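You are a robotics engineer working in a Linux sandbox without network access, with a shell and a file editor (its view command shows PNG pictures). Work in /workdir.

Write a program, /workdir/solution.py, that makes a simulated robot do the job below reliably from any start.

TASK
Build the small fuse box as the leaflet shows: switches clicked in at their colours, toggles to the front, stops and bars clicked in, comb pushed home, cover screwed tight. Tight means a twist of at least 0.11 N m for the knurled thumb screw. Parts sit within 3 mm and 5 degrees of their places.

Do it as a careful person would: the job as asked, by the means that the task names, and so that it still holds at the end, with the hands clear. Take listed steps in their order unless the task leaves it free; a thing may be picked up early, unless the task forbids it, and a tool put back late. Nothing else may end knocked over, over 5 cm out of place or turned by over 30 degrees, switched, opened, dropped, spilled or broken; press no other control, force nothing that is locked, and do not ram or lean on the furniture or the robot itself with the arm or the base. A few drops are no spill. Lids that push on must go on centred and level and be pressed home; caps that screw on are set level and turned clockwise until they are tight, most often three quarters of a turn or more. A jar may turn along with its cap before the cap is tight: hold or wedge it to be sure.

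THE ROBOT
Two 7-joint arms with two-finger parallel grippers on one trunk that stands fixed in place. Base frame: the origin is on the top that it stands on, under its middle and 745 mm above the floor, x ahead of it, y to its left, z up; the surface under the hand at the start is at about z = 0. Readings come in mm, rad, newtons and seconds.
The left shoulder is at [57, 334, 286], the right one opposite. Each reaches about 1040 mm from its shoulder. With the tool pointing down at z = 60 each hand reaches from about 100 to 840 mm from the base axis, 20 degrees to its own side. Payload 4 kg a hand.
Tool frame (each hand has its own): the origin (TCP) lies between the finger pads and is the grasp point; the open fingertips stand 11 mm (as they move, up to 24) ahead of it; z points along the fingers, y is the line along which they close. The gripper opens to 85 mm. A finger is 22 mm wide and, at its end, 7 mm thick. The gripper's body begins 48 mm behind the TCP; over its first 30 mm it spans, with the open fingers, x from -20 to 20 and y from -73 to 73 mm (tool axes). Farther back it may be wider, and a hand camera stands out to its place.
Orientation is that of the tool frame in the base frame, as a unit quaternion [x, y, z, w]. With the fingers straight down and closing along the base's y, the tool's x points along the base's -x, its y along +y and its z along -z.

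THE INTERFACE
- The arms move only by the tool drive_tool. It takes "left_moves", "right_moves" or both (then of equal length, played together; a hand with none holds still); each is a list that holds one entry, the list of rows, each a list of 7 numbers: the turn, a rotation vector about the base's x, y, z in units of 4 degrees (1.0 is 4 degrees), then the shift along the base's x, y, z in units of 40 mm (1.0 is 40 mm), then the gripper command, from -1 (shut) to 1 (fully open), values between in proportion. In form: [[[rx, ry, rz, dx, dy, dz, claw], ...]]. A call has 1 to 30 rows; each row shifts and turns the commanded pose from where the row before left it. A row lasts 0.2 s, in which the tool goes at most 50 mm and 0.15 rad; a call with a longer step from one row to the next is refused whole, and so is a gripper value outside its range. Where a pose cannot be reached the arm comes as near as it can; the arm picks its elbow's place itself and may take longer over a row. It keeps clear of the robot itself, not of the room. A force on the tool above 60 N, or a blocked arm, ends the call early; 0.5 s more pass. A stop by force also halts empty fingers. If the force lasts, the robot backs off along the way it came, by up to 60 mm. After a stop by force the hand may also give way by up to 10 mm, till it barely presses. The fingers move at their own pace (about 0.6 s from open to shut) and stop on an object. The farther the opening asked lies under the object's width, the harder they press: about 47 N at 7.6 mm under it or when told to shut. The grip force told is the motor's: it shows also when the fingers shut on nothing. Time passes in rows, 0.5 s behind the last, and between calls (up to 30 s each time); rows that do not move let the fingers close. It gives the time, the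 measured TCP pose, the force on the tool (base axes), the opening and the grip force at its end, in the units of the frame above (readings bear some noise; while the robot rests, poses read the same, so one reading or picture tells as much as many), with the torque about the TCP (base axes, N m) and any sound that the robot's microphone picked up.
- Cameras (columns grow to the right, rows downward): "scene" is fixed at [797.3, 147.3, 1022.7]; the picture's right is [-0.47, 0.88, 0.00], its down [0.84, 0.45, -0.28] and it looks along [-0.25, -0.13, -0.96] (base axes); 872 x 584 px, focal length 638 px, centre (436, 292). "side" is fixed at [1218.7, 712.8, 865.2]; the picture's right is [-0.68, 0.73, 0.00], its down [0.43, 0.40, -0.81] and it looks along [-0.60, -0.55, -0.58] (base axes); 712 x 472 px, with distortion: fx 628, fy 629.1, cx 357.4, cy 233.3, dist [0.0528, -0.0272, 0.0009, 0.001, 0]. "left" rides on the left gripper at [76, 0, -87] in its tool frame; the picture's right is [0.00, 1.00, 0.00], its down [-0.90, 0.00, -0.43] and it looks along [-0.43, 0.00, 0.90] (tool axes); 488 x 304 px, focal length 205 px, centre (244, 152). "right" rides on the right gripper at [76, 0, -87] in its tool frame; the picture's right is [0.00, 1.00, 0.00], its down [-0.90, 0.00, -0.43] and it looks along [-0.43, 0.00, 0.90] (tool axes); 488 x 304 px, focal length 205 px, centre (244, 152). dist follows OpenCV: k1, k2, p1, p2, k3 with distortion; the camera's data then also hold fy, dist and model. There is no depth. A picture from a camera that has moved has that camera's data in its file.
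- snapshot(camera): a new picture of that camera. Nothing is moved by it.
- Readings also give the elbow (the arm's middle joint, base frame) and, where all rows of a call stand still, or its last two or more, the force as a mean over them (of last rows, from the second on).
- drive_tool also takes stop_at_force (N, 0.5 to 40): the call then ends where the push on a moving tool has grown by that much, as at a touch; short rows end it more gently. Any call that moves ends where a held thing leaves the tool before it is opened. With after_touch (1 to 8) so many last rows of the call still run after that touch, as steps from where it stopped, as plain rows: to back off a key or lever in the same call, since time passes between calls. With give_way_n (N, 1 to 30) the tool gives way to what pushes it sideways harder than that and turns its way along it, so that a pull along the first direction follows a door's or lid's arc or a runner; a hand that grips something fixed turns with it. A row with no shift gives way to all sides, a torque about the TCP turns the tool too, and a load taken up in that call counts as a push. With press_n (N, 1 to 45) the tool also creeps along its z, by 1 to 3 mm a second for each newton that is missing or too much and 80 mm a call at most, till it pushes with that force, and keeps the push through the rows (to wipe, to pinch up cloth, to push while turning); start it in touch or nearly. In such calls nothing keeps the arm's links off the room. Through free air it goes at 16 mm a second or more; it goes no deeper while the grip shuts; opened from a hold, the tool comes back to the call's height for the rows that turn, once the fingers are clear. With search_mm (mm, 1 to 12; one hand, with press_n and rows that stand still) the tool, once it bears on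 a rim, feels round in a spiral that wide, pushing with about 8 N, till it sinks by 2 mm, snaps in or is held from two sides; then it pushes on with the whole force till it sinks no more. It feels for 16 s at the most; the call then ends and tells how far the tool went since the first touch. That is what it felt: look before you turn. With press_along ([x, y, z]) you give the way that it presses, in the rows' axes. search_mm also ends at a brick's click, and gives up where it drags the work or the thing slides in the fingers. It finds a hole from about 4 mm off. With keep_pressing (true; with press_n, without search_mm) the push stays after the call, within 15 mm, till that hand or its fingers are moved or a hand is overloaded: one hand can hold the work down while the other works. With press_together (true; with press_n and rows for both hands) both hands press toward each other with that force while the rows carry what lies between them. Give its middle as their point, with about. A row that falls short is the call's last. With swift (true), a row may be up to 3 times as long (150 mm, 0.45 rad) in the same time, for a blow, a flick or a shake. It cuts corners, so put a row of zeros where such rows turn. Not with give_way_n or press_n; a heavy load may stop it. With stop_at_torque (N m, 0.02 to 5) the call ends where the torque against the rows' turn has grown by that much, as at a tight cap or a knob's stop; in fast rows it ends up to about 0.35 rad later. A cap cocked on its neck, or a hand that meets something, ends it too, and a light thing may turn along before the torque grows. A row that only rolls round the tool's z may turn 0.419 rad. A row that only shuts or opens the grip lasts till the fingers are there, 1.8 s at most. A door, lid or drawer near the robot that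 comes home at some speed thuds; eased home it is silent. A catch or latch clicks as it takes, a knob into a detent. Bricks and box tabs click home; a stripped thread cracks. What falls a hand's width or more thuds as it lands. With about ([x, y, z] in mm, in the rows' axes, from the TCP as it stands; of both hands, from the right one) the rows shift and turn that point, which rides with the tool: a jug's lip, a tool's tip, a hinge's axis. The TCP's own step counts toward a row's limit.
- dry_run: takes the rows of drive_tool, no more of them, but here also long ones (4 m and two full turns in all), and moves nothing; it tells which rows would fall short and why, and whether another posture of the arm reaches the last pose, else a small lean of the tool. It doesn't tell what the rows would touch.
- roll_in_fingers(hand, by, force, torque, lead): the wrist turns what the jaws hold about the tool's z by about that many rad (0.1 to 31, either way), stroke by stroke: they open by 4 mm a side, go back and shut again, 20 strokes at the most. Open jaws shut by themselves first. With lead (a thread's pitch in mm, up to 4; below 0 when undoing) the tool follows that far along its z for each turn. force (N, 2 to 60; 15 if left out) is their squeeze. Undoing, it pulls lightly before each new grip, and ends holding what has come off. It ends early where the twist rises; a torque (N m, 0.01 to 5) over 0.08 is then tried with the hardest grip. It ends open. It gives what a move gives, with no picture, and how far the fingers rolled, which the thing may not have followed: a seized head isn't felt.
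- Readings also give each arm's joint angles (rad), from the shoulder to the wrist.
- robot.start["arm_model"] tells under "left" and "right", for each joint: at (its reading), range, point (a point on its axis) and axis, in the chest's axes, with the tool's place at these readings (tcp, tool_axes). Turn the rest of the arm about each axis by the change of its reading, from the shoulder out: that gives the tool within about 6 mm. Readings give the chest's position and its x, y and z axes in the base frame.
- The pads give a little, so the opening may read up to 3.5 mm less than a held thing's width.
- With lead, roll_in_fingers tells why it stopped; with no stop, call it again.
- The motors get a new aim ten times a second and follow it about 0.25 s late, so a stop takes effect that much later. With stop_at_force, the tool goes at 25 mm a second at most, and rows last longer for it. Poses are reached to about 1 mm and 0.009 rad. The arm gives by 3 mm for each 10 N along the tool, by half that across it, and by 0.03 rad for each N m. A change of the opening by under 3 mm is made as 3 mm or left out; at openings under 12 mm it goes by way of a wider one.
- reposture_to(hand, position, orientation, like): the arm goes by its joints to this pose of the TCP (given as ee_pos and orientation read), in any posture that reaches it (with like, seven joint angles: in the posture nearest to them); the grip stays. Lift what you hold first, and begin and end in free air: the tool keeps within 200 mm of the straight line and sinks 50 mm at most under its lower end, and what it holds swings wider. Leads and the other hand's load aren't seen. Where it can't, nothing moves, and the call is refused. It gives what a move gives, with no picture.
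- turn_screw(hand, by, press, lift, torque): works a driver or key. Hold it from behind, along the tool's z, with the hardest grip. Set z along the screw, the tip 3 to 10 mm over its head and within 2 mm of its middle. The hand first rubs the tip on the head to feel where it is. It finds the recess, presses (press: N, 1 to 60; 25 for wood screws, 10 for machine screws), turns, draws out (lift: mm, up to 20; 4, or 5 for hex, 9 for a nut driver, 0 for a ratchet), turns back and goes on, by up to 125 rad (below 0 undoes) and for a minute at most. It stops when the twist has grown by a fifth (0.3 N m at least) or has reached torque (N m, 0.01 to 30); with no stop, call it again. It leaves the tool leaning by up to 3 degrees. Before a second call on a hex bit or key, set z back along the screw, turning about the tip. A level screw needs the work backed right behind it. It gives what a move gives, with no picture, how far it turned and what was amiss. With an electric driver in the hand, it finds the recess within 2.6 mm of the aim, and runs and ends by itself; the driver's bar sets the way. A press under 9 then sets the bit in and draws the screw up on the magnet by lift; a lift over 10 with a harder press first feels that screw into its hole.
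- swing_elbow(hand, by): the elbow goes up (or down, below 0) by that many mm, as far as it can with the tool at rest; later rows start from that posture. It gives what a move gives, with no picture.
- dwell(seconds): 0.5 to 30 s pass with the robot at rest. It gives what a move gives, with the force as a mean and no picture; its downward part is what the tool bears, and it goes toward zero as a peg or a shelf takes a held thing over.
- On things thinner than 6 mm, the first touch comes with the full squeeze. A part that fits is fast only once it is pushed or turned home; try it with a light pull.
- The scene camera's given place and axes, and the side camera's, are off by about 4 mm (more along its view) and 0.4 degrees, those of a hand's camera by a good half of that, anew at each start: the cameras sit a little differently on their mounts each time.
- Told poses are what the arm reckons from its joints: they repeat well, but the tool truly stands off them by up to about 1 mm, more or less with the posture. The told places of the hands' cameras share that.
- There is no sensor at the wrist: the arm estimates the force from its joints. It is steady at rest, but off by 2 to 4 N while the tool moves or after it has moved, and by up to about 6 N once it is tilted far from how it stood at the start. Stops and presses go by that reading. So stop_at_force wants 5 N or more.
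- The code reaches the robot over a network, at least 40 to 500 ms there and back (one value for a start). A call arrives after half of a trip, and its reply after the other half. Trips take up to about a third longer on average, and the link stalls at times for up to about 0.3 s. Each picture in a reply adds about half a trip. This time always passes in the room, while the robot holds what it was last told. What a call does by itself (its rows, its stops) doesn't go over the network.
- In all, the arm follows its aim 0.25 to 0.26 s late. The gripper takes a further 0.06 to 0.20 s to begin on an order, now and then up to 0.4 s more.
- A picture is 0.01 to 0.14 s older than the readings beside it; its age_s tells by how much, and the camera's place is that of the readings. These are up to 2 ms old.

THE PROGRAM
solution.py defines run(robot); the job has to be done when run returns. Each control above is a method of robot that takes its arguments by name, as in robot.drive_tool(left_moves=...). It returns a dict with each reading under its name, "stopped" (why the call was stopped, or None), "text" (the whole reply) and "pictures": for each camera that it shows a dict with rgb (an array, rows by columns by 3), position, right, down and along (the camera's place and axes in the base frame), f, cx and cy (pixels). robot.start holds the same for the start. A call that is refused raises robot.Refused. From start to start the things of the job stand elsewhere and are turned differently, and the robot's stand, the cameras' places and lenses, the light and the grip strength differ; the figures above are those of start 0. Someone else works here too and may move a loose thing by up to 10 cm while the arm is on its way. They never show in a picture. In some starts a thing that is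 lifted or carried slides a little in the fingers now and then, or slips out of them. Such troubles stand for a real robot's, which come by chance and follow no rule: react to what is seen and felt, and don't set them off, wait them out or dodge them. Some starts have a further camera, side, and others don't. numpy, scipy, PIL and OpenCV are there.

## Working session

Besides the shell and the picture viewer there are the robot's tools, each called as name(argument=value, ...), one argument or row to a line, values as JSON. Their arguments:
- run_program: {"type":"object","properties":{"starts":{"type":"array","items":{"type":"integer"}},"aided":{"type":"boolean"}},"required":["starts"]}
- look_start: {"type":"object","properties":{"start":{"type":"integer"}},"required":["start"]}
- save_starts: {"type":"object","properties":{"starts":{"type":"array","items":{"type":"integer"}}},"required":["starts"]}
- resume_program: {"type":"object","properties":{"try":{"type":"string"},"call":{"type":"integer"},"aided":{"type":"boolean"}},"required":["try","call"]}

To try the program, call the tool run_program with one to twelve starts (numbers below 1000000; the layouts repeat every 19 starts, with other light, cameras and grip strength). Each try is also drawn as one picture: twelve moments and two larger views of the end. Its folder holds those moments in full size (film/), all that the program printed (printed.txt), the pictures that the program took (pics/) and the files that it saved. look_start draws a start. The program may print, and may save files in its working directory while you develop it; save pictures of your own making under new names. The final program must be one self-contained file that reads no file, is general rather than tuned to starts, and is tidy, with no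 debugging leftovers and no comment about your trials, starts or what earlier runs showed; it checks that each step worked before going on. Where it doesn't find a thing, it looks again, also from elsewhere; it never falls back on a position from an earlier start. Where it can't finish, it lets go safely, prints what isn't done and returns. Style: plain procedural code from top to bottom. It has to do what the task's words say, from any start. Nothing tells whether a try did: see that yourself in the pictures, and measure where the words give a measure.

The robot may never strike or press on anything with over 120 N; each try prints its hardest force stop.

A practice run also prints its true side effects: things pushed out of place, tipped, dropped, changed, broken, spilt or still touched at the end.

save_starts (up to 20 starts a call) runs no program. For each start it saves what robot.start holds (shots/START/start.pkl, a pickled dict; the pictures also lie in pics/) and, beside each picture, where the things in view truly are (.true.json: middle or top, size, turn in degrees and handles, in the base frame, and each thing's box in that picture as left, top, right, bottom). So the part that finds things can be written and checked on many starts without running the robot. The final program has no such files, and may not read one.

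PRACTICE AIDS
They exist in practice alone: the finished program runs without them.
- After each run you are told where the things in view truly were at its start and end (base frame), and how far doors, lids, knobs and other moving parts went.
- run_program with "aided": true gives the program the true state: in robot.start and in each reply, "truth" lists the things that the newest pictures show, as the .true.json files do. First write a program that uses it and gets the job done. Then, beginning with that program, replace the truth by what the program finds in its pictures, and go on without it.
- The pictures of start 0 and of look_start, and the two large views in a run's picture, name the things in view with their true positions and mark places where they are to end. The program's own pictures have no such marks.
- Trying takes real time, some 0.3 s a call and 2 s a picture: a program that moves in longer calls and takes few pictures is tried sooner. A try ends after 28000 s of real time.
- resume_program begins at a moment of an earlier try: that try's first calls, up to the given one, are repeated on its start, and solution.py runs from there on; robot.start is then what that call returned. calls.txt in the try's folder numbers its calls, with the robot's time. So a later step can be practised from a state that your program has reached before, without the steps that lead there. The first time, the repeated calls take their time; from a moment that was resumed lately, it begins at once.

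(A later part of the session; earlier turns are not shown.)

```bash
cd /workdir && cat src/50_planning.py src/60_handling.py
```

```text
# ---------------------------------------------------------------- planning

LIFT, LET_GO, OVER_ALL = 115.0, 4.0, 260.0
ROOMS = ((16, 5, 0.0), (9, 2, 0.4), (6, 0, 1.5))  # spare opening, margin round the fingers, cost


def hover(pose, height=LIFT):
    return shift(z=height) @ pose


def backed_off(pose, distance):
    """The tool pose drawn back as steeply upward as it can without moving along the fingers' closing line."""
    return shift(*distance * unit([0, 0, 1] - pose[2, 1] * pose[:3, 1])) @ pose


@cache
def hand_outline(width):
    return np.r_[outline_points(shape_of(gripper_blocks(min(width, OPEN))), 3.5), WRIST_OUTLINE]


def grounds_for(thing):
    """Height maps of what stands round a thing, one for each margin."""
    return [height_map(surroundings(thing), margin) for _, margin, _ in ROOMS]


def room_for(pose, width, grounds):
    """How much wider than the thing the fingers can open at this tool pose, and what that tightness costs."""
    for (spare, _, cost), ground in zip(ROOMS, grounds):
        tests = [(pose, width), (pose, width + spare)] + [(backed_off(pose, 25), width + spare)] * int(abs(pose[2, 1]) > 0.1)
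        if all(clearance(ground, apply(place, hand_outline(round(wide)))) > 0.2 for place, wide in tests):
            return spare, cost
    return 0, np.inf


def effort(pose, width, grounds):
    """What it costs each hand to hold a thing at this tool pose; infinite where it can't."""
    lean = np.degrees(np.arccos(np.clip(-pose[2, 2], -1, 1)))
    if lean > 62 or abs(pose[2, 1]) > 0.6:
        return np.full(2, np.inf)
    strains = np.array([max(posture_for(hand, place)[1] for place in (pose, hover(pose))) for hand in HANDS])
    return strains + lean / 40 + (room_for(pose, width, grounds)[1] if strains.min() < np.inf else 0)


def efforts(kind, pose, grounds, seating=False):
    """The efforts of all grips on a thing at this pose, for each hand."""
    return np.array([effort(pose @ grip.pose, grip.width, grounds) if grip.seats or not seating else [np.inf] * 2
                     for grip in kind.grips])


def seats_for(kind, seat):
    """The ways in which a thing fits its seat on the base."""
    return [seat @ about_z(angle) for angle in range(0, 360, kind.period)]


def with_first_turn(kind, costs):
    """The costs of the ways to seat a thing, given that a screw is turned on to the next way before it is let go."""
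    return np.maximum(costs, np.roll(costs, 1, axis=0)) if kind is KINDS["screw"] else np.array(costs)


def seating_efforts(kind, seat, grounds):
    exact = grounds[-1:] * len(ROOMS)
    costs = [efforts(kind, state.base.pose @ way, exact, True) for way in seats_for(kind, seat)]
    return with_first_turn(kind, costs).min(axis=0)


def free_poses(kind, grounds):
    """Poses in which a thing can be put down on free parts of the mat."""
    room = cv2.distanceTransform(np.uint8(np.abs(grounds[0] - MAT_TOP) < 0.6), cv2.DIST_L2, 3)
    poses = []
    for _ in range(9):
        place = cv2.minMaxLoc(room)[3]
        cv2.circle(room, place, 70, 0, -1)
        spot_pose = placed(state.bench, [*(place - MAP_ORIGIN), MAT_TOP])
        poses += [spot_pose @ about_z(angle) @ rest @ shift(*-kind.middle)
                  for angle in range(0, 360, 45) for rest in kind.rests]
    return [pose for pose in poses if np.abs(height_at(grounds[0], apply(pose, kind.outline)) - MAT_TOP).max() < 0.6]


def detours(kind, seat, grounds):
    """Poses to put a thing down in, the efforts of the grips there, and what remains to do from each."""
    poses, seating = free_poses(kind, grounds), seating_efforts(kind, seat, grounds)
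    taking, leaving = [np.reshape([efforts(kind, hover(pose, gap), grounds) for pose in poses], (-1, *seating.shape))
                       for gap in (0, LET_GO)]
    upright = 7.0 if kind is KINDS["screw"] else 2.0
    risk, onward = np.array([upright if pose[2, 2] > 0.9 else 3.0 for pose in poses]), seating
    for _ in range(3):
        remaining = (taking + onward).min(axis=(1, 2), initial=np.inf) + risk
        onward = np.minimum(seating, (leaving + remaining[:, None, None]).min(axis=0, initial=np.inf))
    return poses, onward, remaining


def choose_grip(thing, seat):
    """The best way to take a thing up on its way to its seat: cost, hand and grip.

    Of the poses in which the thing looks the same, it is given the one that goes with the grip.
    """
    kind, grounds = thing.kind, grounds_for(thing)
    poses = seats_for(kind, untwisted(kind, thing.pose))
    gaps = [[[gap_between(tool(hand), hover(pose @ grip.pose)) for hand in HANDS] for grip in kind.grips]
            for pose in poses]
    here = np.array([efforts(kind, pose, grounds) for pose in poses]) + np.minimum(0.004 * np.sum(gaps, axis=3), 0.5)
    here += [[0.4 * is_parked(hand) + 0.6 * sum(grip is one for one in thing.failed) for hand in HANDS]
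             for grip in kind.grips]
    costs = here + seating_efforts(kind, seat, grounds)
    if costs.min() > 3.4 and here.min() < np.inf:
        costs = here + detours(kind, seat, grounds)[1]
    pose, grip, hand = np.unravel_index(costs.argmin(), costs.shape)
    thing.pose = poses[pose]
    return costs.min(), HANDS[hand], kind.grips[grip]


def rough_grip(thing):
    """The tool's pose in the held thing's frame; a slide or a slight swing since it was gripped is left out."""
    return thing.grip.pose if gap_between(inverse(thing.hold), thing.grip.pose)[1] < 6 else inverse(thing.hold)


def choose_seat(hand, seat):
    """Of the ways in which the held thing fits its seat, the best that the hand can reach; None if there is none."""
    thing, ways = state.held, seats_for(state.held.kind, seat)
    grounds, poses = grounds_for(thing)[-1:] * len(ROOMS), [state.base.pose @ way @ rough_grip(thing) for way in ways]
    costs = with_first_turn(thing.kind, [effort(pose, thing.grip.width, grounds)[HANDS.index(hand)] for pose in poses])
    costs += [0.002 * gap_between(pose, tool(hand))[1] for pose in poses]
    return ways[np.argmin(costs)] if min(costs) < np.inf and thing.grip.seats else None


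def joint_travel(hand, goal):
    angles = posture_for(hand, goal)[0]
    return np.inf if angles is None else np.abs(angles - joints(hand)).sum()


def choose_rest(hand, seat):
    """Where to put the held thing down so as to take it up better: its pose and the tool's."""
    thing, grounds = state.held, grounds_for(state.held)
    poses, _, remaining = detours(thing.kind, seat, grounds)
    for grip in (rough_grip(thing), thing.grip.pose):
        costs = [effort(hover(pose, LET_GO) @ grip, thing.grip.width, grounds)[HANDS.index(hand)] + min(rest, 30)
                 + 0.05 * joint_travel(hand, hover(pose) @ grip) for pose, rest in zip(poses, remaining)]
        if min(costs, default=np.inf) < np.inf:
            return poses[np.argmin(costs)], poses[np.argmin(costs)] @ grip
    return thing.origin, thing.origin @ thing.grip.pose


def way_room(hand, poses, ground, outline):
    """How far the hand stays over everything while it goes by its joints from pose to pose."""
    postures = [posture_for(hand, pose)[0] for pose in poses]
    if any(angles is None for angles in postures):
        return -np.inf
    return min(clearance(ground, apply(chain(hand, start + (end - start) * part)[0], outline))
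               for start, end in zip(postures, postures[1:]) for part in np.linspace(0.05, 0.95, 16))


def plan_way(hand, goal):
    """Poses to pass by the joints, from straight over the tool's place to straight over the goal."""
    start, ground, outline = tool(hand), height_map(surroundings(), 8), hand_outline(round(state.width[hand]))
    if state.held:
        outline = np.r_[hand_outline(round(opening(hand))), apply(state.held.hold, state.held.kind.outline)]
    best = (-np.inf, [start, goal])
    for height in range(100, 420, 30):
        first, last = [raised(pose, max(pose[2, 3], height)) for pose in (start, goal)]
        first, last = [high if posture_for(hand, high)[1] < 2 else low for high, low in zip((first, last), best[1][::len(best[1]) - 1])]
        middle = shift(*(first[:3, 3] + last[:3, 3]) / 2)
        for stops in ([], [placed(first, middle[:3, 3])], [placed(last, middle[:3, 3])], [placed(first, last[:3, 3])],
                      [placed(last, first[:3, 3])]):
            if all(posture_for(hand, pose)[1] < 2 for pose in stops):
                room = way_room(hand, [first, *stops, last], ground, outline)
                best = max(best, (room, [first, *stops, last]), key=lambda pair: pair[0])
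                if room > 15:
                    return best[1]
    log("  TIGHT WAY", best[0])  #DBG
    return best[1]


def parking(hand):
    side = 1 if hand == "left" else -1
    return shift(*state.arms[hand].shoulder[:2]) @ about_z(35 * side) @ shift(480, 0, 380) @ about_z(90 * side) @ POINT_DOWN


def is_parked(hand):
    return gap_between(tool(hand), parking(hand))[0] < 30


def views_of(hand, target, count, distance):
    """Tool poses, well apart, from which a hand's camera looks down at the target."""
    ground, views = height_map(surroundings(), 15), []
    for aside in (0, 70):
        aim = target + aside * unit((state.arms[hand].shoulder - target) * [1, 1, 0])
        for lean in (0, 20):
            away = about_z(heading(target - state.arms[hand].shoulder)) @ about_y(-lean)
            for angle in range(0, 360, 15):
                pose = away @ about_z(angle) @ POINT_DOWN
                pose = placed(pose, aim - apply(pose @ state.lens, [0, 0, distance]))
                if clearance(ground, apply(pose, hand_outline(OPEN))) > 20:
                    views.append((posture_for(hand, pose)[1] + aside / 200 + lean / 60, pose))
    views, chosen = [view for view in views if view[0] < 2], []
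    while views and len(chosen) < count:
        chosen.append(min(views, key=lambda view: view[0] - sum(
            np.sqrt(gap_between(view[1], pose)[1] / 90) for pose in chosen))[1])
    return chosen
# ---------------------------------------------------------------- moving about and looking round

DOWN = np.array([0.0, 0.0, -1.0])


def travel(hand, goal, alone=True):
    """Bring a hand over everything to a pose in free air, with the other arm out of its way."""
    if alone:
        park(other(hand))
    distance, angle = gap_between(tool(hand), goal)
    state.aim[hand] = tool(hand)
    if distance > 30 or angle > 12:
        first, *stops = plan_way(hand, goal)
        if first[2, 3] > tool(hand)[2, 3] + 2:
            move(hand, first, step=25)
        if not all(reposture(hand, pose) for pose in stops):
            log("  STRAIGHT WAY")  #DBG
            move(hand, raised(tool(hand), OVER_ALL), raised(goal, OVER_ALL), step=25)
        if state.held and CHANCE.random() < TEST.get("drop_way", 0): test_drop(hand)  #DBG
    return gap_between(tool(hand), hover(goal, tool(hand)[2, 3] - goal[2, 3]))[0] < 35 and settle(hand, goal, step=25)


def test_drop(hand):  #DBG
    log("  TEST DROP", state.held.name)  #DBG
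    thing, state.held = state.held, None  #DBG
    settle(hand, shift(*CHANCE.normal(size=2) * TEST.get("scatter", 25)) @ tool(hand))  #DBG
    drive(hand, [shift(*CHANCE.normal(size=2) * 12) @ state.aim[hand]], min(OPEN, thing.grip.width + 20))  #DBG
    state.held = thing  #DBG
    raise Dropped  #DBG
#DBG
#DBG
def park(hand):
    if not is_parked(hand):
        travel(hand, parking(hand), alone=False)


def lower(hand, goal):
    """Go gently to a goal among other things. False where the hand meets something on the way."""
    state.aim[hand] = tool(hand)
    return not move(hand, goal, stop_at_force=10)["stopped"]


def rise(hand, height):
    """Straight up to this height, gently at first."""
    start = state.aim[hand]
    gentle = raised(start, min(height, start[2, 3] + 24))
    drive(hand, between(start, gentle, 6) + between(gentle, raised(start, height), 15))


def survey():
    """With both arms out of the way, check where everything is and search for what isn't there."""
    for hand in HANDS:
        park(hand)
    picture = look("scene")
    expect(picture, surroundings())
    check_base(picture)
    expect(picture, surroundings(*state.things[1:]))
    for thing in state.things[1:]:
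        if thing.pose is not None:
            pose, share = refine(picture, thing, thing.pose)
            moved = gap_between(pose @ shift(*thing.kind.middle), thing.pose @ shift(*thing.kind.middle))[0]
            if share < LEAST_SHARE or likeness(picture, thing.kind, pose) < 0.03 or moved > 6:
                log("  gone", thing.name, share, likeness(picture, thing.kind, pose), moved)  #DBG
                lose(thing)
    spot_missing(picture)
    log("survey: missing", [thing.name for thing in state.things if thing.pose is None])  #DBG


def hand_for(place):
    return min(HANDS, key=lambda hand: np.linalg.norm(state.arms[hand].shoulder - place) + 200 * is_parked(hand))


def inspect(place, things):
    """Search round a place for these things with a hand's camera, from three sides."""
    hand = hand_for(place)
    park(other(hand))
    set_fingers(hand, OPEN)
    pictures = [look(hand) for pose in views_of(hand, np.r_[place[:2], 30], 3, 260) if travel(hand, pose)]
    log("inspect", place, [thing.name for thing in things], len(pictures))  #DBG
    for picture in pictures:
        expect(picture, surroundings())
    for thing in things if len(pictures) > 1 else ():
        spot_tumbled(pictures, thing, place)


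def look_again(thing):
    lose(thing)
    inspect(thing.last, [thing])


def search(name, setbacks):
    """Look for what has gone from its place: from afar, then where it was last seen, and after setbacks all over."""
    survey()
    for thing in state.things:
        if thing.name == name and setbacks > 3:
            lose(thing)
    missing = [thing for thing in state.things if thing.pose is None and thing.name != "holder"]
    places = [thing.last for thing in missing if thing.last is not None]
    while places:
        place = places[0]
        inspect(place, [thing for thing in missing if thing.pose is None and thing.last is not None
                        and np.linalg.norm((thing.last - place)[:2]) < 100])
        places = [one for one in places if np.linalg.norm((one - place)[:2]) >= 100]
    for x in (0, -280, 280) if setbacks > 1 else ():
        wanted = [thing for thing in missing if thing.pose is None and thing.name == name]
        if wanted:
            inspect(apply(state.bench, [x, 0, 0]), wanted)


def calibrate(hand):
    """Find how a hand's camera sits on its mount, from views of the base from three sides."""
    base = state.base
    pictures = [look(hand) for pose in views_of(hand, apply(base.pose, [0, 0, 20]), 3, 290) if travel(hand, pose)]
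    if len(pictures) < 3:
        return False
    state.mount[hand] = np.eye(4)
    expect(pictures[0], surroundings())
    expect(pictures[0], surroundings(base))
    pose, share = fit(pictures, base.kind.shape, polish(pictures[0], base.kind, base.pose)[1], [6, 6, 0.05, 0.01, 0.01, 3],
                      surroundings(base), [2.5] * 3 + [0.3] * 3, (12, 9, 6, 4, 3, 2, 1.5, 1.5))
    log("calibrated", hand, state.mount[hand][:3, 3], np.degrees(turn_vector(state.mount[hand])), "share", share, "base", pose[:3, 3], heading(pose[:3, 0]))  #DBG
    if share > SURE_SHARE:
        base.pose = pose
    return share > SURE_SHARE


# ---------------------------------------------------------------- taking up and putting down

def let_go(pose):
    """Open the fingers just wide enough and draw the hand up. The thing is then at this pose."""
    thing, hand, state.held = state.held, state.held.hand, None
    spare = room_for(tool(hand), thing.grip.width, grounds_for(thing))[0]
    set_fingers(hand, min(OPEN, max(thing.grip.width, opening(hand)) + max(spare, 6)))
    thing.pose = pose
    rise(hand, tool(hand)[2, 3] + LIFT)


def pick_up(hand, thing, grip):
    """From over the thing: look once more from near by, grip it and lift it."""
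    grasp, height = thing.pose @ grip.pose, tool(hand)[2, 3]
    wide = min(OPEN, grip.width + room_for(grasp, grip.width, grounds_for(thing))[0])
    set_fingers(hand, wide)
    depth = apply(thing.pose, thing.kind.outline)[:, 2].max() - apply(grasp, hand_outline(round(grip.width)))[:, 2].min()
    settle(hand, raised(backed_off(grasp, depth + 12), height))
    clear = lower(hand, backed_off(grasp, depth + 12))
    if clear:
        pose, share = refine(look(hand), thing, thing.pose)
        moved = gap_between(pose @ grip.pose, grasp)
        log("  near", (pose @ grip.pose - grasp)[:3, 3], moved[1], "share", share, "wide", wide)  #DBG
        clear = share > LEAST_SHARE and moved[0] < 6 and moved[1] < 6
    if clear:
        thing.pose, grasp = pose, pose @ grip.pose
        settle(hand, backed_off(grasp, depth + 10))
        clear = lower(hand, grasp) and gap_between(tool(hand), grasp)[0] < 2.5
        reached = tool(hand)
        if not clear: log("  blocked", (reached - grasp)[:3, 3], force(hand))  #DBG
    if clear:
        set_fingers(hand, 0)
        log("  gripped", opening(hand), "F", force(hand), "err", (tool(hand) - grasp)[:3, 3])  #DBG
        clear = grip.width - 5 < opening(hand) < grip.width + 3
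        if not clear:
            set_fingers(hand, wide)
    if not clear:
        thing.failed.append(grip)
        move(hand, backed_off(state.aim[hand], 10), step=6)
        rise(hand, height)
        return False
    slid = (inverse(grasp) @ tool(hand))[:3, 3] * [1, 0, 1]
    thing.origin, thing.hand, thing.grip, thing.failed, thing.fast = thing.pose, hand, grip, [], False
    thing.hold = thing.taken = inverse(grip.pose @ shift(*slid))
    lose(thing)
    state.held = thing
    state.heard.clear()
    rise(hand, height)
    return True


def put_down(seat):
    """Set the held thing down on a free part of the mat, so that it can be taken up better."""
    thing, hand = state.held, state.held.hand
    pose, goal = choose_rest(hand, seat)
    log("put down at", apply(pose, thing.kind.middle), heading(pose[:3, 0]), "z row", pose[2, :3], "tool z", goal[:3, 2] * 90)  #DBG
    if not travel(hand, hover(goal)):
        goal = raised(tool(hand), goal[2, 3])
    check_hold(look(hand))
    lowest = [apply(place, thing.kind.outline)[:, 2].min() for place in (pose, goal @ thing.hold)]
    fingers = apply(goal, hand_outline(round(thing.grip.width)))[:, 2].min()
    lower(hand, hover(goal, max(np.clip(lowest[0] - lowest[1], -2, 25) - 1.5, MAT_TOP + 0.5 - fingers)))
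    let_go(placed(pose, pose[:3, 3] + (apply(tool(hand) @ thing.hold, thing.kind.middle)
                                       - apply(pose, thing.kind.middle)) * [1, 1, 0]))


def after_drop():
    """Note where the held thing was lost, and draw the hand out."""
    thing, hand, state.held = state.held, state.held.hand, None
    thing.last, thing.fast = apply(tool(hand) @ thing.hold, thing.kind.middle), has_snapped()
    log("DROPPED", thing.name, thing.last, "kit", apply(inverse(state.base.pose), thing.last), state.heard)  #DBG
    state.aim[hand] = tool(hand)
    rise(hand, max(tool(hand)[2, 3], 190))
```

```bash
cd /workdir && cat src/65_fasten.py src/70_job.py
```

```text
# ---------------------------------------------------------------- fastening

def seated_tool(way):
    """The tool pose that has the held thing in its seat."""
    return state.base.pose @ way @ inverse(state.held.hold)


def bring_over(seat, gap, aside=0.0):
    """Bring the held thing down to this gap over its seat, so far aside along the rail. Gives the way it fits, or None."""
    hand = state.held.hand
    for _ in range(3):
        way = choose_seat(hand, seat)
        if way is None or not travel(hand, hover(seated_tool(way))):
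            break
        if CHANCE.random() < TEST.get("drop_seat", 0): test_drop(hand)  #DBG
        planned, picture = seated_tool(way), look(hand)
        if not (check_hold(picture) and check_base(picture)):
            break
        goal = seated_tool(way)
        if gap_between(goal, planned)[0] > 20 or gap_between(goal, planned)[1] > 5:
            continue
        offset = shift(*aside * state.base.pose[:3, 0])
        settle(hand, offset @ raised(goal, tool(hand)[2, 3]))
        if lower(hand, offset @ hover(goal, gap)) and check_base(look(hand)):
            log("  lined up", (seated_tool(way) - goal)[:3, 3], gap_between(seated_tool(way), goal)[1])  #DBG
            if max(gap_between(seated_tool(way), goal)) < 4:
                return way
        rise(hand, goal[2, 3] + LIFT)
    return None


def has_snapped():
    return "snap" in "".join(state.heard)


def push(hand, way, most, rest):
    """Push on in short steps, giving way to the sides, till something snaps or the force is reached."""
    trace = []  #DBG
    for _ in range(14):
        felt = force(hand) - rest
        along = -felt @ way
        trace.append(f"{tool(hand)[:3, 3] @ way:.1f}:{along:.0f}")  #DBG
        if along > most or has_snapped():
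            break
        if move(hand, shift(*(4 * way + 0.25 * (felt + along * way) * (along > 6))) @ state.aim[hand])["stopped"]:
            break
    log("  push", *trace, state.heard, felt)  #DBG
    move(hand, tool(hand))


def feel_in(seated, rim, has_taken):
    """Lower the held thing past a rim so far over its seat; where it doesn't go in, try again round about."""
    hand = state.held.hand
    for x, y in sorted(grid(1.4, 1.4, 0.7), key=np.linalg.norm)[:21]:
        aim = shift(*state.base.pose[:3, :2] @ [x, y]) @ seated
        settle(hand, hover(aim, rim + 5))
        move(hand, hover(aim, rim - 4.5), step=3)
        log("  feel", x, y, (tool(hand) - seated)[:3, 3], force(hand))  #DBG
        if tool(hand)[2, 3] < seated[2, 3] + rim - 2 and has_taken(aim):
            return True
        move(hand, raised(state.aim[hand], aim[2, 3] + rim + 5), step=6)
    return False


def sinks_home(seated):
    lower(state.held.hand, hover(seated, -2))
    log("  felt in", (tool(state.held.hand) - seated)[:3, 3], force(state.held.hand))  #DBG
    return tool(state.held.hand)[2, 3] < seated[2, 3] + 3.5


def starts_thread(seated):
    """Press the held screw lightly into its hole and turn it; a light pull tells whether the thread has taken."""
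    hand = state.held.hand
    lower(hand, hover(seated, -5))
    log("  felt in", (tool(hand) - seated)[:3, 3], force(hand))  #DBG
    pressed, axis = hover(tool(hand), -2), shift(*(tool(hand) @ state.held.hold)[:3, 3])
    drive(hand, [axis @ about_z(-angle) @ inverse(axis) @ pressed for angle in np.linspace(0, FIRST_TURN, 6)])
    turned = tool(hand)
    move(hand, hover(turned, 4.5))
    taken = tool(hand)[2, 3] < turned[2, 3] + 1.5
    log("  thread", taken, (turned - seated)[:3, 3], "pulled", (tool(hand) - turned)[:3, 3], force(hand))  #DBG
    move(hand, turned if taken else state.aim[hand])
    return taken


def is_at(thing, seat, leeway=(3, 3, 3), angle=5):
    """Whether a thing is no farther from a seat than the leeway along each axis of the kit, and no more askew."""
    pose = inverse(state.base.pose) @ thing.pose
    return any((np.abs((pose - way)[:3] @ np.r_[thing.kind.middle, 1]) < leeway).all() and gap_between(pose, way)[1] < angle
               for way in seats_for(thing.kind, seat))


def sits_at(thing, seat, leeway=(2, 2, 2), angle=4):
    """Check in pictures, from where the hand is or else from other sides, that a thing sits at a seat."""
    place = apply(state.base.pose @ seat, thing.kind.middle)
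    hand = hand_for(place)
    for view in range(3):
        if view and not all(travel(hand, pose) for pose in views_of(hand, place, 2, 240)[view - 1:view]):
            continue
        picture, thing.pose, thing.views = look(hand), state.base.pose @ seat, []
        if check_base(picture):
            thing.pose, share = fit([picture], thing.kind.shape, state.base.pose @ seat, [2, 2, 0.4, 0.5, 0.5, 2],
                                    surroundings(thing), pivot=shift(*thing.kind.middle))
            log("  sits", (inverse(state.base.pose @ seat) @ thing.pose)[:3, 3], gap_between(state.base.pose @ seat, thing.pose)[1], "share", share)  #DBG
            if share > LEAST_SHARE and is_at(thing, seat, leeway, angle):
                return True
    return False


def build_in(thing, seat):
    """If the thing is seen in its seat, it counts as a piece of the base from now on."""
    if not sits_at(thing, seat):
        return False
    state.base.kind = built_kind(state.base.kind.blocks + [(seat @ pose, *rest) for pose, *rest in thing.kind.blocks])
    state.things = [one for one in state.things if one is not thing]
    state.built.append((thing.name, seat))  #DBG
    return True


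def click_in(seat):
    """Press the held switch, stop or bar into its seat till it clicks."""
    thing, hand = state.held, state.held.hand
    aside = 0.0 if "bar" in thing.name else 2.5 * (np.sign(seat[0, 3]) if "stop" in thing.name else 1)
    for attempt in range(3):
        way = bring_over(seat, 12, aside)
        if way is None:
            return
        seated = shift(*0.1 * aside * state.base.pose[:3, 0]) @ seated_tool(way)
        settle(hand, hover(seated, 10))
        rest = force(hand)
        lower(hand, hover(seated, 1))
        log("  down", (tool(hand) - seated)[:3, 3], force(hand) - rest)  #DBG
        if tool(hand)[2, 3] < seated[2, 3] + 4:
            push(hand, DOWN, 44 + 4 * attempt, rest)
        thing.fast = has_snapped() or not lower(hand, hover(tool(hand), 15))
        if thing.fast:
            return let_go(state.base.pose @ way)
        rise(hand, seated[2, 3] + LIFT)


def check_click(thing, seat):
    return thing.fast and is_at(thing, seat) and build_in(thing, seat)


def lay_on_ribs(seat):
    """Lay the held comb on its ribs, in front of the switches."""
    hand, way = state.held.hand, bring_over(seat, 12)
    if way is not None:
        settle(hand, hover(seated_tool(way), 10))
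        unslid = state.base.pose @ way @ inverse(state.held.taken)
        lower(hand, raised(seated_tool(way), min(seated_tool(way)[2, 3], unslid[2, 3]) - 1.5))
        let_go(state.base.pose @ way)


def push_home(thing, seat):
    """Push the comb along its ribs into the switches, with the tips of the shut fingers."""
    if not (is_at(thing, shift(y=7) @ seat, (5, 17, 3), 10) and check_base(look(hand_for(middle_of(thing))))):
        return False
    hand, way = hand_for(middle_of(thing)), state.base.pose[:3, 1]
    poses = [state.base.pose @ shift(COMB_X + 2.5, COMB_Y - 22.5, RIB_TOP + 2.5) @ about_z(angle) @ POINT_DOWN
             @ shift(z=-fingertip(0)) for angle in (90, -90)]
    home = min(poses, key=lambda pose: posture_for(hand, pose)[1] + gap_between(pose, tool(hand))[1] / 300)
    start = shift(*-32 * way) @ home
    set_fingers(hand, 0)
    if travel(hand, hover(start)) and lower(hand, start):
        log("COMB READY")  #DBG
        look(hand)  #DBG
        settle(hand, start)
        move(hand, shift(*0.5 * way) @ home, step=3)
        log("  comb", (tool(hand) - home)[:3, 3], force(hand), state.heard)  #DBG
        move(hand, shift(*-6 * way) @ home)
    rise(hand, home[2, 3] + LIFT)
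    set_fingers(hand, OPEN)
    return build_in(thing, shift(COMB_X, COMB_Y, RIB_TOP))


def slip_in(seat):
    """Lower the held cover over the switches, or start the held screw in its hole."""
    hand = state.held.hand
    rim, has_taken = (SCREW_DROP, starts_thread) if state.held.name == "screw" else (COVER_DROP, sinks_home)
    for _ in range(3):
        way = bring_over(seat, rim + 13)
        if way is None:
            return
        seated = seated_tool(way)
        if feel_in(seated, rim, has_taken):
            return let_go(state.base.pose @ way)
        rise(hand, seated[2, 3] + LIFT)


def check_cover(thing, seat):
    return is_at(thing, seat) and build_in(thing, seat)


def tighten(hand, grasp):
    """Turn the screw between the open fingers clockwise, stroke by stroke, till they slip on it. False if they never do."""
    twists = []
    for _ in range(60):
        set_fingers(hand, 0)
        if not 17 < opening(hand) < 26:
            break
        drive(hand, [hover(grasp, -1) @ about_z(angle) for angle in (-10, 10, 30)])
        lag = 30 - np.degrees(turn_vector(inverse(grasp) @ tool(hand))[2])
        twists.append((state.readings[hand + "_ft_torque"][2] + lag / 2.2) / 2)
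        log("  stroke", len(twists), state.readings[hand + "_ft_torque"][2], lag, force(hand), opening(hand))  #DBG
        grasp = shift(*0.08 * force(hand)[:2]) @ grasp
        set_fingers(hand, 28)
        if len(twists) > 12 and np.mean(twists[-3:]) > np.median(twists[:-3]) + 0.16:
            return True
        drive(hand, [grasp @ about_z(angle) for angle in (10, -10, -30)])
    set_fingers(hand, 28)
    return False


def turn_tight(thing, seat):
    """Screw in the thumb screw that stands in its hole."""
    if not is_at(thing, shift(z=-THREAD / 2) @ seat, (3, 3, THREAD), 20):
        return False
    tight = shift(z=-THREAD) @ seat
    grasps = [(hand, state.base.pose @ tight @ shift(z=15) @ about_z(flip) @ POINT_DOWN @ shift(z=-fingertip(22)))
              for hand in HANDS for flip in (0, 180)]
    hand, grasp = min(grasps, key=lambda pair: 0.4 * is_parked(pair[0]) + gap_between(pair[1], tool(pair[0]))[1] / 500
                      + max(posture_for(pair[0], pair[1] @ about_z(angle))[1] for angle in range(-30, 31, 15)))
    set_fingers(hand, 28)
    if not (travel(hand, hover(grasp, 50)) and (sits_at(thing, seat) or sits_at(thing, tight))):
        return False
    grasp = shift(*(thing.pose - grasp)[:2, 3]) @ grasp
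    slipped = travel(hand, hover(grasp, 50)) and settle(hand, hover(grasp, 28)) and lower(hand, grasp) \
        and settle(hand, grasp @ about_z(-30)) and tighten(hand, grasp)
    move(hand, raised(grasp, tool(hand)[2, 3]))
    rise(hand, grasp[2, 3] + 50)
    return slipped and build_in(thing, tight)


def install(name, seat, bring_in, finish):
    """Fetch a thing of this name, by way of the mat where it needs another grip, bring it into its seat and finish it."""
    seen, chosen, looks, setbacks = None, None, 0, 0
    log("=====", name, "cpu", time.process_time(), "MB", resource.getrusage(resource.RUSAGE_SELF).ru_maxrss // 1000)  #DBG
    for _ in range(80):
        things = [thing for thing in state.things if thing.name == name and thing.pose is not None]
        if any(finish(thing, seat) for thing in things):
            return True
        plans = [(*choose_grip(thing, seat), thing) for thing in [one for one in things if one is chosen] or things]
        cost, hand, grip, thing = min(plans, key=lambda plan: plan[0], default=(np.inf, None, None, None))
        if cost == np.inf:
            log("no plan", len(things))  #DBG
            setbacks += 1
            if setbacks > 4:
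                break
            look_again(thing) if thing and setbacks % 2 else search(name, setbacks)
            continue
        above = hover(thing.pose @ grip.pose)
        distance, angle = gap_between(tool(hand), above)
        log("plan", hand, "cost", cost, "grip", grip.width, grip.seats, "tool", above[:3, 3], heading(above[:3, 0]), "lean", np.degrees(np.arccos(-above[2, 2] * 0.999999)))  #DBG
        if seen is not thing or distance > 30 or angle > 15:
            looks += 1
            seen = thing if looks % 6 and travel(hand, above) and locate(hand, thing) else None
            if seen is None:
                look_again(thing)
            continue
        seen, chosen, looks = None, thing, 0
        try:
            if not pick_up(hand, thing, grip):
                look_again(thing)
                continue
            setbacks = 0
            if check_hold(look(hand)):
                bring_in(seat)
            if state.held:
                put_down(seat)
        except Dropped:
            after_drop()
            search(name, 0)
    return False
# ---------------------------------------------------------------- the job

STEPS = [*[(colour + " switch", shift(x, RAIL_Y, RAIL_TOP - NOTCH), click_in, check_click)
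           for (colour, _), x in zip(SWITCH_ROW, SWITCH_X)],
         *[("end stop", shift(94.4 * end, RAIL_Y, RAIL_TOP - NOTCH), click_in, check_click) for end in (-1, 1)],
         ("blue bar", shift(-POCKET_X, POCKET_Y, PLATE_TOP), click_in, check_click),
         ("green bar", shift(POCKET_X, POCKET_Y, PLATE_TOP), click_in, check_click),
         ("comb", shift(COMB_X, COMB_Y - 20, RIB_TOP), lay_on_ribs, push_home),
         ("cover", shift(0, 0, PLATE_TOP), slip_in, check_cover),
         *[("screw", shift(POST_X * end, RAIL_Y, PLATE_TOP + COVER_TOP - SCREW_DROP), slip_in, turn_tight)
           for end in (-1, 1)]]


def get_ready(robot):
    """Clear the view, find the mat and everything on it, and learn how the cameras sit."""
    take_over(robot)
    state.lens = inverse(tool("left")) @ picture_of(robot.start["pictures"]["left"], "left").told
    state.mount, state.mat_tones = {camera: np.eye(4) for camera in ("scene", *HANDS)}, {}
    state.things = [SimpleNamespace(name=name, kind=KINDS[name], pose=None, last=None, views=[], failed=[], fast=False)
                    for name in ["base", *[step[0] for step in STEPS], "holder", "holder"]]
    state.base = state.things[0]
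    for hand in HANDS:
        reposture(hand, parking(hand))
    for _ in range(3):
        picture = look("scene")
        state.bench = find_bench(picture)
        if state.bench is None:
            continue
        for thing in state.things:
            thing.pose = None
        spot_missing(picture, [1e6])
        seen_at = state.base.pose
        if seen_at is not None and all(calibrate(hand) for hand in HANDS[::-1]):
            correction = state.base.pose @ inverse(seen_at)
            state.mount["scene"] = inverse(picture.told) @ correction @ camera_pose(picture)
            log("scene correction", (state.base.pose - seen_at)[:3, 3])  #DBG
            fit([picture], state.base.kind.shape, state.base.pose, np.full(6, 1e-3), [], [4] * 3 + [0.2] * 3, (3, 2, 1.5))
            state.bench = find_bench(picture)
            for thing in state.things[1:]:
                thing.pose = None
            spot_missing(picture)
            log("ready: missing", [thing.name for thing in state.things if thing.pose is None])  #DBG
            return True
    return False


def run(robot):
    if "resume" in TEST:  #DBG
        exec(open("/workdir/dev/resume.py").read(), globals())  #DBG
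        return resume(robot)  #DBG
    done = 0
    if get_ready(robot):
        while done < len(STEPS) and install(*STEPS[done]):
            done += 1
    for hand in HANDS:
        park(hand)
    log("END", done, "cpu", time.process_time())  #DBG
    look("scene")  #DBG
    print("Not done: " + ", ".join(step[0] for step in STEPS[done:]) if done < len(STEPS) else "The fuse box is built.")
```

```bash
cd /workdir && sed -n 98,205p src/35_parts.py; cat dev/t25.py dev/t26.py dev/R.py dev/sum.py build.py
```

```text
    return [block("mat", (-MAT_X, MAT_X), (-MAT_Y, MAT_Y), (0, 4)), block("pad", (-135, 135), (-100, 115), (3, 6)),
            block("mask", (-414, -320), (-154, -133), (3, 4.2)),
            block("table", (-MAT_X - 30, MAT_X + 30), (-MAT_Y - 25, MAT_Y + 25), (-0.5, 0))]


def leaflet_blocks():
    """The room behind the mat in which the leaflet leans, in steps."""
    return [block("mask", (-260, 260), (MAT_Y + 12 + 0.58 * height, MAT_Y + 200), (height, height + 15))
            for height in range(0, 270, 15)]


def fingertip(width):
    """How far the fingertips stand ahead of the TCP at this opening."""
    return np.sqrt(57.4 ** 2 - (width / 2 - 5.5) ** 2) - 32.8


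def gripper_blocks(width, colour="dark"):
    """The hand in its tool frame."""
    tip, inner = fingertip(width), width / 2
    knuckle = np.array([65 + 0.12 * width, -66 - 0.3 * width])
    blocks = [block(colour, (-20, 20), (-42, 42), (-105, -48))]
    for side in (about_z(0), about_z(180)):
        blocks += [block(colour, (-11, 11), (inner, inner + 7), (tip - 37, tip), side),
                   block(colour, (-9, 9), (inner + 6, inner + 13), (tip - 40, tip - 6), side),
                   block(colour, (-14, 14), (inner + 3, inner + 21), (tip - 52, tip - 36), side)]
        for start, end, across in (([inner + 25, tip - 44], knuckle - [7, 0], 14), ([inner + 8, tip - 46], [13, -80], 20)):
            way = np.subtract(end, start)
            link = side @ shift(0, *start) @ about_x(heading(way))
            blocks.append(block(colour, (-across, across), (-3, np.hypot(*way)), (-7, 7), link))
    return blocks


def wrist_blocks():
    """What stands behind the hand: the wrist, a plug and the camera."""
    return [disc("dark", 0, 0, 45, (-330, -102)), block("dark", (-56, -30), (-18, 18), (-124, -86)),
            block("dark", (35, 100), (-21, 21), (-128, -86))]


def arm_blocks(hand):
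    """An arm as it stands, roughly, in the base frame."""
    pose, points, _ = chain(hand, joints(hand))
    ends, blocks = [*points[1::2], pose[:3, 3]], []
    for start, end in zip(ends, ends[1:]):
        way = end - start
        frame = shift(*start) @ about_z(heading(way)) @ about_y(heading([way[2], np.hypot(*way[:2])]))
        blocks.append(disc("mask", 0, 0, 70, (-50, np.linalg.norm(way) + 30), frame))
    return blocks


def grips_at(place, closing, width, leans, seats=(), depth=8.0):
    """Ways to hold a thing with the fingertips down to this place, closing along this heading.

    The hand leans about that heading, either way; from the side it reaches so deep beyond the place.
    With the leans named in seats, the thing can be put into its seat.
    """
    grips = []
    for lean in sorted({side * lean for lean in leans for side in (1, -1)}):
        sine, cosine = np.sin(np.radians(lean)), np.cos(np.radians(lean))
        tips = shift(np.sign(lean) * (11 * abs(cosine) - depth) * (abs(lean) >= 30), 0, 11 * abs(sine)) @ about_y(lean)
        pose = shift(*place) @ about_z(closing - 90) @ tips @ POINT_DOWN @ shift(z=-fingertip(width))
        grips += [SimpleNamespace(pose=pose @ about_z(flip), width=width, seats=abs(lean) in seats) for flip in (0, 180)]
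    return grips


def kind_of(blocks, rests=(), period=360, step=4.0, points=700, grips=()):
    """A kind of thing: its shape, the ways it can rest (as poses of its middle), and the ways to hold it.

    Upright, it looks the same after a turn by the period. It is searched for at the given step.
    """
    shape = shape_of(blocks)
    low, high = corners(shape).min(axis=0), corners(shape).max(axis=0)
    middle = (low + high) / 2
    rests = [shift(z=np.abs(rest[2, :3]) @ (high - middle)) @ rest for rest in [np.eye(4), *rests]]
    surface = surface_points(shape, points)
    surface.areas *= np.where(np.isin(surface.colours, [COLOURS.index(colour) for colour, _ in SWITCH_ROW]), 2.5, 1)
    return SimpleNamespace(blocks=blocks, shape=shape, middle=middle, size=high - low, rests=rests, period=period,
                           step=step, surface=surface, grips=grips, big=high[0] - low[0] > 200,
                           outline=outline_points(shape, step))


def built_kind(blocks):
    """The base with what is built on it; what lies hidden under something is left out of its looks."""
    kind = kind_of(blocks, [], 360, 10.0, 4000)
    tops = height_at(height_map([(kind.shape, np.eye(4))]), kind.surface.places + 2 * kind.surface.normals)
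    kind.surface = SimpleNamespace(**{key: column[kind.surface.places[:, 2] > tops - 1]
                                      for key, column in vars(kind.surface).items()})
    return kind


def switch_kind(colour, width):
    grips = grips_at((0, 0, SHOULDER + 2.5), 90, 45, LEANS, [0], 7.2) + grips_at((0, 0, 30), 0, width - 0.4, LEANS)
    for aside in (4, -4) if width < 22 else ():
        grips += grips_at((aside, 0, SHOULDER + 2.5), 90, 45, [0], [0])
    return kind_of(switch_blocks(colour, width), [about_y(90), about_y(-90), about_x(90), about_x(-90)], grips=grips)


def stop_kind():
    grips = grips_at((0, 0, 14), 0, 7.8, LEANS + STEEP) + grips_at((0, 0, 6), 90, 48, LEANS[1:] + STEEP, depth=2.7)
    for aside in (9, -9):
        grips += grips_at((aside, 0, 17), 90, 48, [0], [0])
    return kind_of(stop_blocks(), [about_y(90), about_x(90), about_x(180)], 180, 3.0, grips=grips)


def bar_kind(colour):
    grips = grips_at((0, 0, 13), 90, 7.8, LEANS[:3], [0]) + grips_at((0, 0, 1.3), 0, 80, LEANS + STEEP, depth=5.7)
    return kind_of(bar_blocks(colour), [about_x(90), about_x(180)], 180, grips=grips)


from R import *
import sys
L.log=lambda *a:None
for run,s,calls in eval(sys.argv[1]):
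  recs=records(rundir(run,s))
  for c in calls:
    p=restore(at(recs,c));t=state.held
    if t:
        here=tool(t.hand);pads=shift(z=fingertip(t.grip.width)-8);res=[]
        for x in (-6,-3,0,3,6):
          for z in (0,3,6):
            g=here@shift(x,0,z)@t.taken
            pose,sh=fit([p],t.kind.shape,g,[3,.7,3,.25,2,.3],surroundings(),None,(3,2,1.5,1.5,1.5),inverse(g)@here@pads)
            ch=inverse(here@pads)@pose@inverse(t.taken)@pads;res.append((round(sh,2),ch[:3,3].round(1).tolist(),round(np.degrees(turn_vector(ch))[1],1)))
        print(s,c,'tool x in kit',(inverse(state.base.pose)@here)[:3,0].round(),*sorted(res)[::-1][:4])
    else:
        t=[t for t in state.things if t.name=='comb'][0];res=[];check_base(p)
        for x in (-4,0,4):
          for y in (0,-6,-12,-20):
            for tl in (-3,0,3):
              g=state.base.pose@shift(27+x,-38+y,37+abs(tl))@about_y(tl)
              pose,sh=fit([p],t.kind.shape,g,[3,3,1,1,2,2],surroundings(t),pivot=shift(*t.kind.middle))
              q=inverse(state.base.pose)@pose;res.append((round(sh,2),(q[:3,3]-[27,-38,37]).round(1).tolist(),np.degrees(turn_vector(q)).round(1).tolist()))
        print(s,c,'lying',*sorted(res)[::-1][:3])
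from R import *
import sys,re
L.log=lambda *a:None
for run,s in eval(sys.argv[1]):
  recs=records(rundir(run,s));txt=open(rundir(run,s)+'/log.txt').read()
  for m in re.finditer(r'\[(\d+) \d+\] +hold \[(\S+)\] \[(\S+)\] share (\S+) \S+ w (\S+)',txt):
    ch0=np.array(eval(m[2]));c=int(m[1])
    if np.abs(ch0[[0,2]]).max()<1.4: continue
    p=restore(at(recs,c));t=state.held
    here=tool(t.hand);pads=shift(z=fingertip(t.grip.width)-8);res=[]
    for x in (-8,-4,0,4,8):
      for z in (-3,0,3,6,9):
        g=here@shift(x,0,z)@t.taken
        pose,sh=fit([p],t.kind.shape,g,[4,.7,4,.25,2,.3],surroundings(),None,(3,2,1.5,1.5),inverse(g)@here@pads)
        ch=inverse(here@pads)@pose@inverse(t.taken)@pads;res.append((round(float(sh),2),*ch[[0,2],3].round(1).tolist(),round(float(np.degrees(turn_vector(ch))[1]))))
    res=sorted(res)[::-1]
    print(s,c,t.name[:9],'down',(-here[2,[0,2]]).round(1),'was',ch0[[0,2]],m[4],'now',*res[:2],flush=True)
"""offline replay from dump.pkl"""
from D import *
import time
def records(run):
    out=[]
    with open(run+'/dump.pkl','rb') as f:
        while True:
            try: out.append(pickle.load(f))
            except EOFError: return out
def rundir(n,s): return f'/workdir/runs/{n:03d}_start{s}'
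_kinds={}
def restore(rec,robot=None):
    if robot is None: robot=SimpleNamespace(start=pickle.load(open('/workdir/shots/0/start.pkl','rb')))
    take_over(robot)
    state.readings.update(rec['readings']); state.calls=rec['call']
    state.mount,state.mat_tones,state.bench,state.lens=dict(rec['mount']),dict(rec['mat_tones']),rec['bench'],rec['lens']
    state.width,state.aim,state.built=dict(rec['width']),dict(rec['aim']),list(rec['built'])
    state.things=[SimpleNamespace(**t,kind=KINDS[t['name']],views=[]) for t in rec['things']];state.base=state.things[0]
    for t in state.things:
        if hasattr(t,'grip'): t.grip=min(t.kind.grips,key=lambda g:np.abs(g.pose-t.grip.pose).sum())
    state.held=([t for t,h in zip(state.things,rec['held']) if h]+[None])[0]
    key=len(rec['built'])
    if key:
        if key not in _kinds: _kinds[key]=built_kind(KINDS['base'].blocks+[(seat@p,*r) for n,seat in rec['built'] for p,*r in KINDS[n].blocks])
        state.base.kind=_kinds[key]
    data=dict(rec['data'],rgb=cv2.imdecode(rec['jpg'],1))
    p=picture_of(data,rec['camera']);p.raw=data['rgb'];return p
def at(recs,call): return [r for r in recs if r['call']<=call][-1]
def overlay(p,W,s=2,others=[]):
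    im=cv2.resize(p.raw,None,fx=s,fy=s,interpolation=cv2.INTER_CUBIC)
    for sh,q in W:
        for u,v in visible_edges(p,sh,q,others)[1]: im[int(v*s),int(u*s)]=(0,255,0);im[int(v*s),int(u*s)-1]=(255,0,255)
    return im
def log(*words):
    print(" ".join(f"{w:.2f}" if isinstance(w,(float,np.floating)) else np.array2string(w,precision=1,suppress_small=True,separator=",").replace(" ","") if isinstance(w,np.ndarray) else str(w) for w in words))
import L; L.log=log
# one summary per try: events out of the ordinary
import sys,glob,re,collections
run=int(sys.argv[1]);sits=collections.defaultdict(list)
for d in sorted(glob.glob(f'/workdir/runs/{run:03d}_*')):
    name='';ev=[];picks=collections.Counter();order=[]
    for l in open(d+'/log.txt'):
        m=re.match(r'\[(\d+) (\d+)\] +(.*)',l)
        if not m: continue
        c,t=m[1],m[3]
        if t.startswith('====='): name=t[6:].split(' cpu')[0];order.append([name[:3],0,0,0,int(c)])
        elif t.startswith('sits'): sits[name.split()[-1]].append(float(t.split()[-1]))
        elif t.startswith('gripped'): order[-1][1]+=1
        elif t.startswith('feel '): order[-1][2]+=1
        elif t.startswith('stroke'): order[-1][3]+=1
        elif re.match(r'DROPPED|no plan|inspect|blocked|TIGHT|STRAIGHT|thread False|gone|\* .*(thud|crack|out of reach|stopped)',t): ev.append(f'{c}:{name[:3]}:'+(t[:14] if t[0]!='*' else re.search('thud|crack|out of reach|stopped',t)[0]).replace(' ','_'))
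        elif t.startswith('END'): ev.append(t)
    print(d.split('start')[-1],' '.join(f'{n}{"x%d"%p if p!=1 else ""}{"f%d"%f if f>1 else ""}{"s%d"%s if s else ""}' for n,p,f,s,c in order if p!=1 or f>1 or s),'|',' '.join(ev[:30]),f'(+{len(ev)-30})' if len(ev)>30 else '')
for k,v in sits.items(): print(k,len(v),sorted(v)[:10])
"""concatenates src/*.py into solution.py; 'final' strips the debug lines"""
import glob,sys,re
final='final' in sys.argv
parts=[open(f).read().strip('\n') for f in sorted(glob.glob('/workdir/src/*.py'))]
text=parts[0]+'\n\n'+'\n\n\n'.join(parts[1:])+'\n'
if final:
    out=[]
    for l in text.split('\n'):
        if '#DBG' in l:
            rest=l.split('#DBG',1)[1]
            if rest.strip(): out.append(rest)
        else: out.append(l)
    text='\n'.join(out)
open('/workdir/solution.py','w').write(text)
print(len(text.split('\n')),'lines')
```

```bash
cd /workdir/dev && cat t14.py t19.py; grep -n "===== comb" -A28 ../runs/034_start41/log.txt | cut -c1-170; ls ../runs | tr '\n' ' '; du -sh ../runs; df -h /workdir | tail -1
```

```text
from R import *
import sys
ims=[]
for run,s,c in eval(sys.argv[1]):
    p=restore(at(records(rundir(run,s)),c));t=state.held;pose=tool(t.hand)@t.taken
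    u,v=project(p,apply(pose,t.kind.middle)[None])[0].astype(int)
    S=5;im=cv2.resize(p.raw,None,fx=S,fy=S,interpolation=cv2.INTER_CUBIC);o=im.copy()
    pl,px,ac,ex=visible_edges(p,t.kind.shape,pose,surroundings());off,cl=edge_offsets(p,px,ac,ex,2)
    for q,f,k in zip(px,off,cl): cv2.circle(o,(int(q[0]*S),int(q[1]*S)),2,(0,255,0) if k>.15 and abs(f)<.9 else (255,255,0) if k>.15 else (255,0,0),-1)
    for k in (im,o):
        k=np.pad(k,((200,200),(200,200),(0,0)))[v*S+200-120:v*S+200+180,u*S+200-150:u*S+200+150]
        ims.append((255*(k/255.)**0.7).astype(np.uint8))
show(ims,4)
# check_hold on all held records, for two y slacks
from R import *
import sys,L
src=open('/workdir/src/45_finding.py').read()
a=src.index('def check_hold');b=src.index('def check_base')
code=src[a:b]
res={}
for run,s in eval(sys.argv[1]):
    recs=records(rundir(run,s))
    for rec in recs:
        if not any(rec['held']) or rec['camera']=='scene': continue
        out=[]
        for ys in (0.3,0.8):
            p=restore(rec); t=state.held
            if tool(t.hand)[2,3]<130: break
            L.log=lambda *a:None
            exec(code.replace('[0.25, 0.3, 0.8','[0.25, %s, 0.8'%ys).replace('[1.5, 0.3, 1.5','[1.5, %s, 1.5'%ys).replace('return share > LEAST_SHARE','return share'),vars(L))
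            sh=L.check_hold(p); ch=t.hold@inverse(t.taken)
            out.append(f'{sh:.2f} {np.round(ch[:3,3],1)} {np.degrees(turn_vector(ch))[1]:.0f}')
        if out: print(s,rec['call'],t.name,' | '.join(out),flush=True)
243:[581 1101] ===== comb cpu 79.61 MB 185
244-[581 1101] plan left cost 2.34 grip 11.80 True tool [329.,-324.5,157.1] -134.84 lean 0.08
245-[584 1108]   rests [0 0 1]:0.87/1.14 [0 1 0]:0.50/0.51 [ 0  0 -1]:0.78/0.87
246-[584 1108]   spot left comb [326.,-318.9,15.9] 44.76 up 1.00 share 0.87 like 0.28
247-[584 1108] plan left cost 1.69 grip 11.80 True tool [329.9,-322.8,157.1] -135.24 lean 0.08
248-[590 1119]   near [0.3,0.3,-0.1] 0.08 share 0.81 wide 27.80
249-[593 1123]   gripped 11.80 F [0.4,-0.2,-1.5] err [-0.6,-0.3,-0.3]
250-[595 1127]   hold [0.,-0.6,0.2] [0.,-0.,0.1] share 0.76 [76,73,66,61,51,53,54] w 11.80
251-[600 1135]   hold [0.2,0.6,3.1] [-0.,0.,-0.] share 0.82 [67,82,80,67,66,56,53] w 11.80
252-[600 1135]   base [-0.1,0.4,-0.] [0.2,0.,-0.1] share 0.82
253-[605 1145]   base [0.5,-0.,-0.1] [-0.1,-0.1,-0.2] share 0.73
254-[605 1145]   lined up [-0.2,0.1,0.1] 0.22
255-[612 1156]   base [-0.3,0.,0.2] [0.1,0.1,0.2] share 0.84
256-[618 1173] COMB READY
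257-[622 1179]   comb [2.3,2.9,-0.1] [5.3,4.8,-1.5] []
258-[626 1185]   base [-0.7,6.2,0.] [-0.1,-0.1,0.9] share 0.79
259-[626 1185]   sits [-0.2,-0.8,-0.] 1.18 share 0.53
260-[626 1185] ===== cover cpu 84.01 MB 185
261-[626 1185] plan left cost 0.51 grip 59.50 True tool [277.8,-208.5,195.3] 135.08 lean 0.24
262-[631 1193]   spot left cover [253.8,-182.6,43.1] 44.98 up 1.00 share 0.95 like 0.52
263-[631 1193] plan left cost 0.01 grip 59.50 True tool [279.3,-208.,195.4] 134.98 lean 0.09
264-[636 1202]   near [0.7,1.,-0.] 0.51 share 0.14 wide 75.50
265-[658 1250] inspect [253.8,-182.6,43.1] ['cover'] 3
266-[658 1250]   tumbled cover [278.,-165.7,42.7] z row [0.,-0.,10.] share 0.96 like 0.54 over -2.03
267-[658 1250]   tumbled cover [278.,-165.8,42.8] z row [-0.,-0.,10.] share 0.49 like 0.48 over -1.88
268-[658 1250]   tumbled cover [273.6,-167.7,48.8] z row [-2.6,0.,-9.6] share 0.23 like 0.38 over -9.12
269-[658 1250]   tumbled cover [286.6,-165.1,2.] z row [5.9,4.3,-6.8] share 0.13 like 0.47 over -130.79
270-[658 1250]   tumbled cover [278.8,-163.6,46.3] z row [1.9,0.1,-9.8] share 0.23 like 0.35 over -3.87
271-[658 1250]   tumbled cover [282.7,-168.7,3.9] z row [-5.1,-4.5,-7.3] share 0.12 like 0.48 over -121.89
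002_start15 003_start15 004_start15 005_start34 007_start15 008_start15 009_start15 010_start15 011_start15 012_start15 013_start15 014_start15 015_start15 016_start15 017_start15 018_start15 019_start15 020_start15 021_start1 021_start2 022_start0 022_start13 022_start14 022_start16 022_start18 022_start27 022_start3 022_start4 022_start5 022_start6 022_start7 022_start9 023_start0 023_start1 023_start2 023_start3 024_start0 024_start1 024_start10 024_start11 024_start2 024_start8 027_start8 031_start2 034_start38 034_start41 034_start42 034_start44 034_start47 034_start51 034_start54 034_start56 1.5G	../runs
/dev/vda        252G  3.3G   78G   4% /
```

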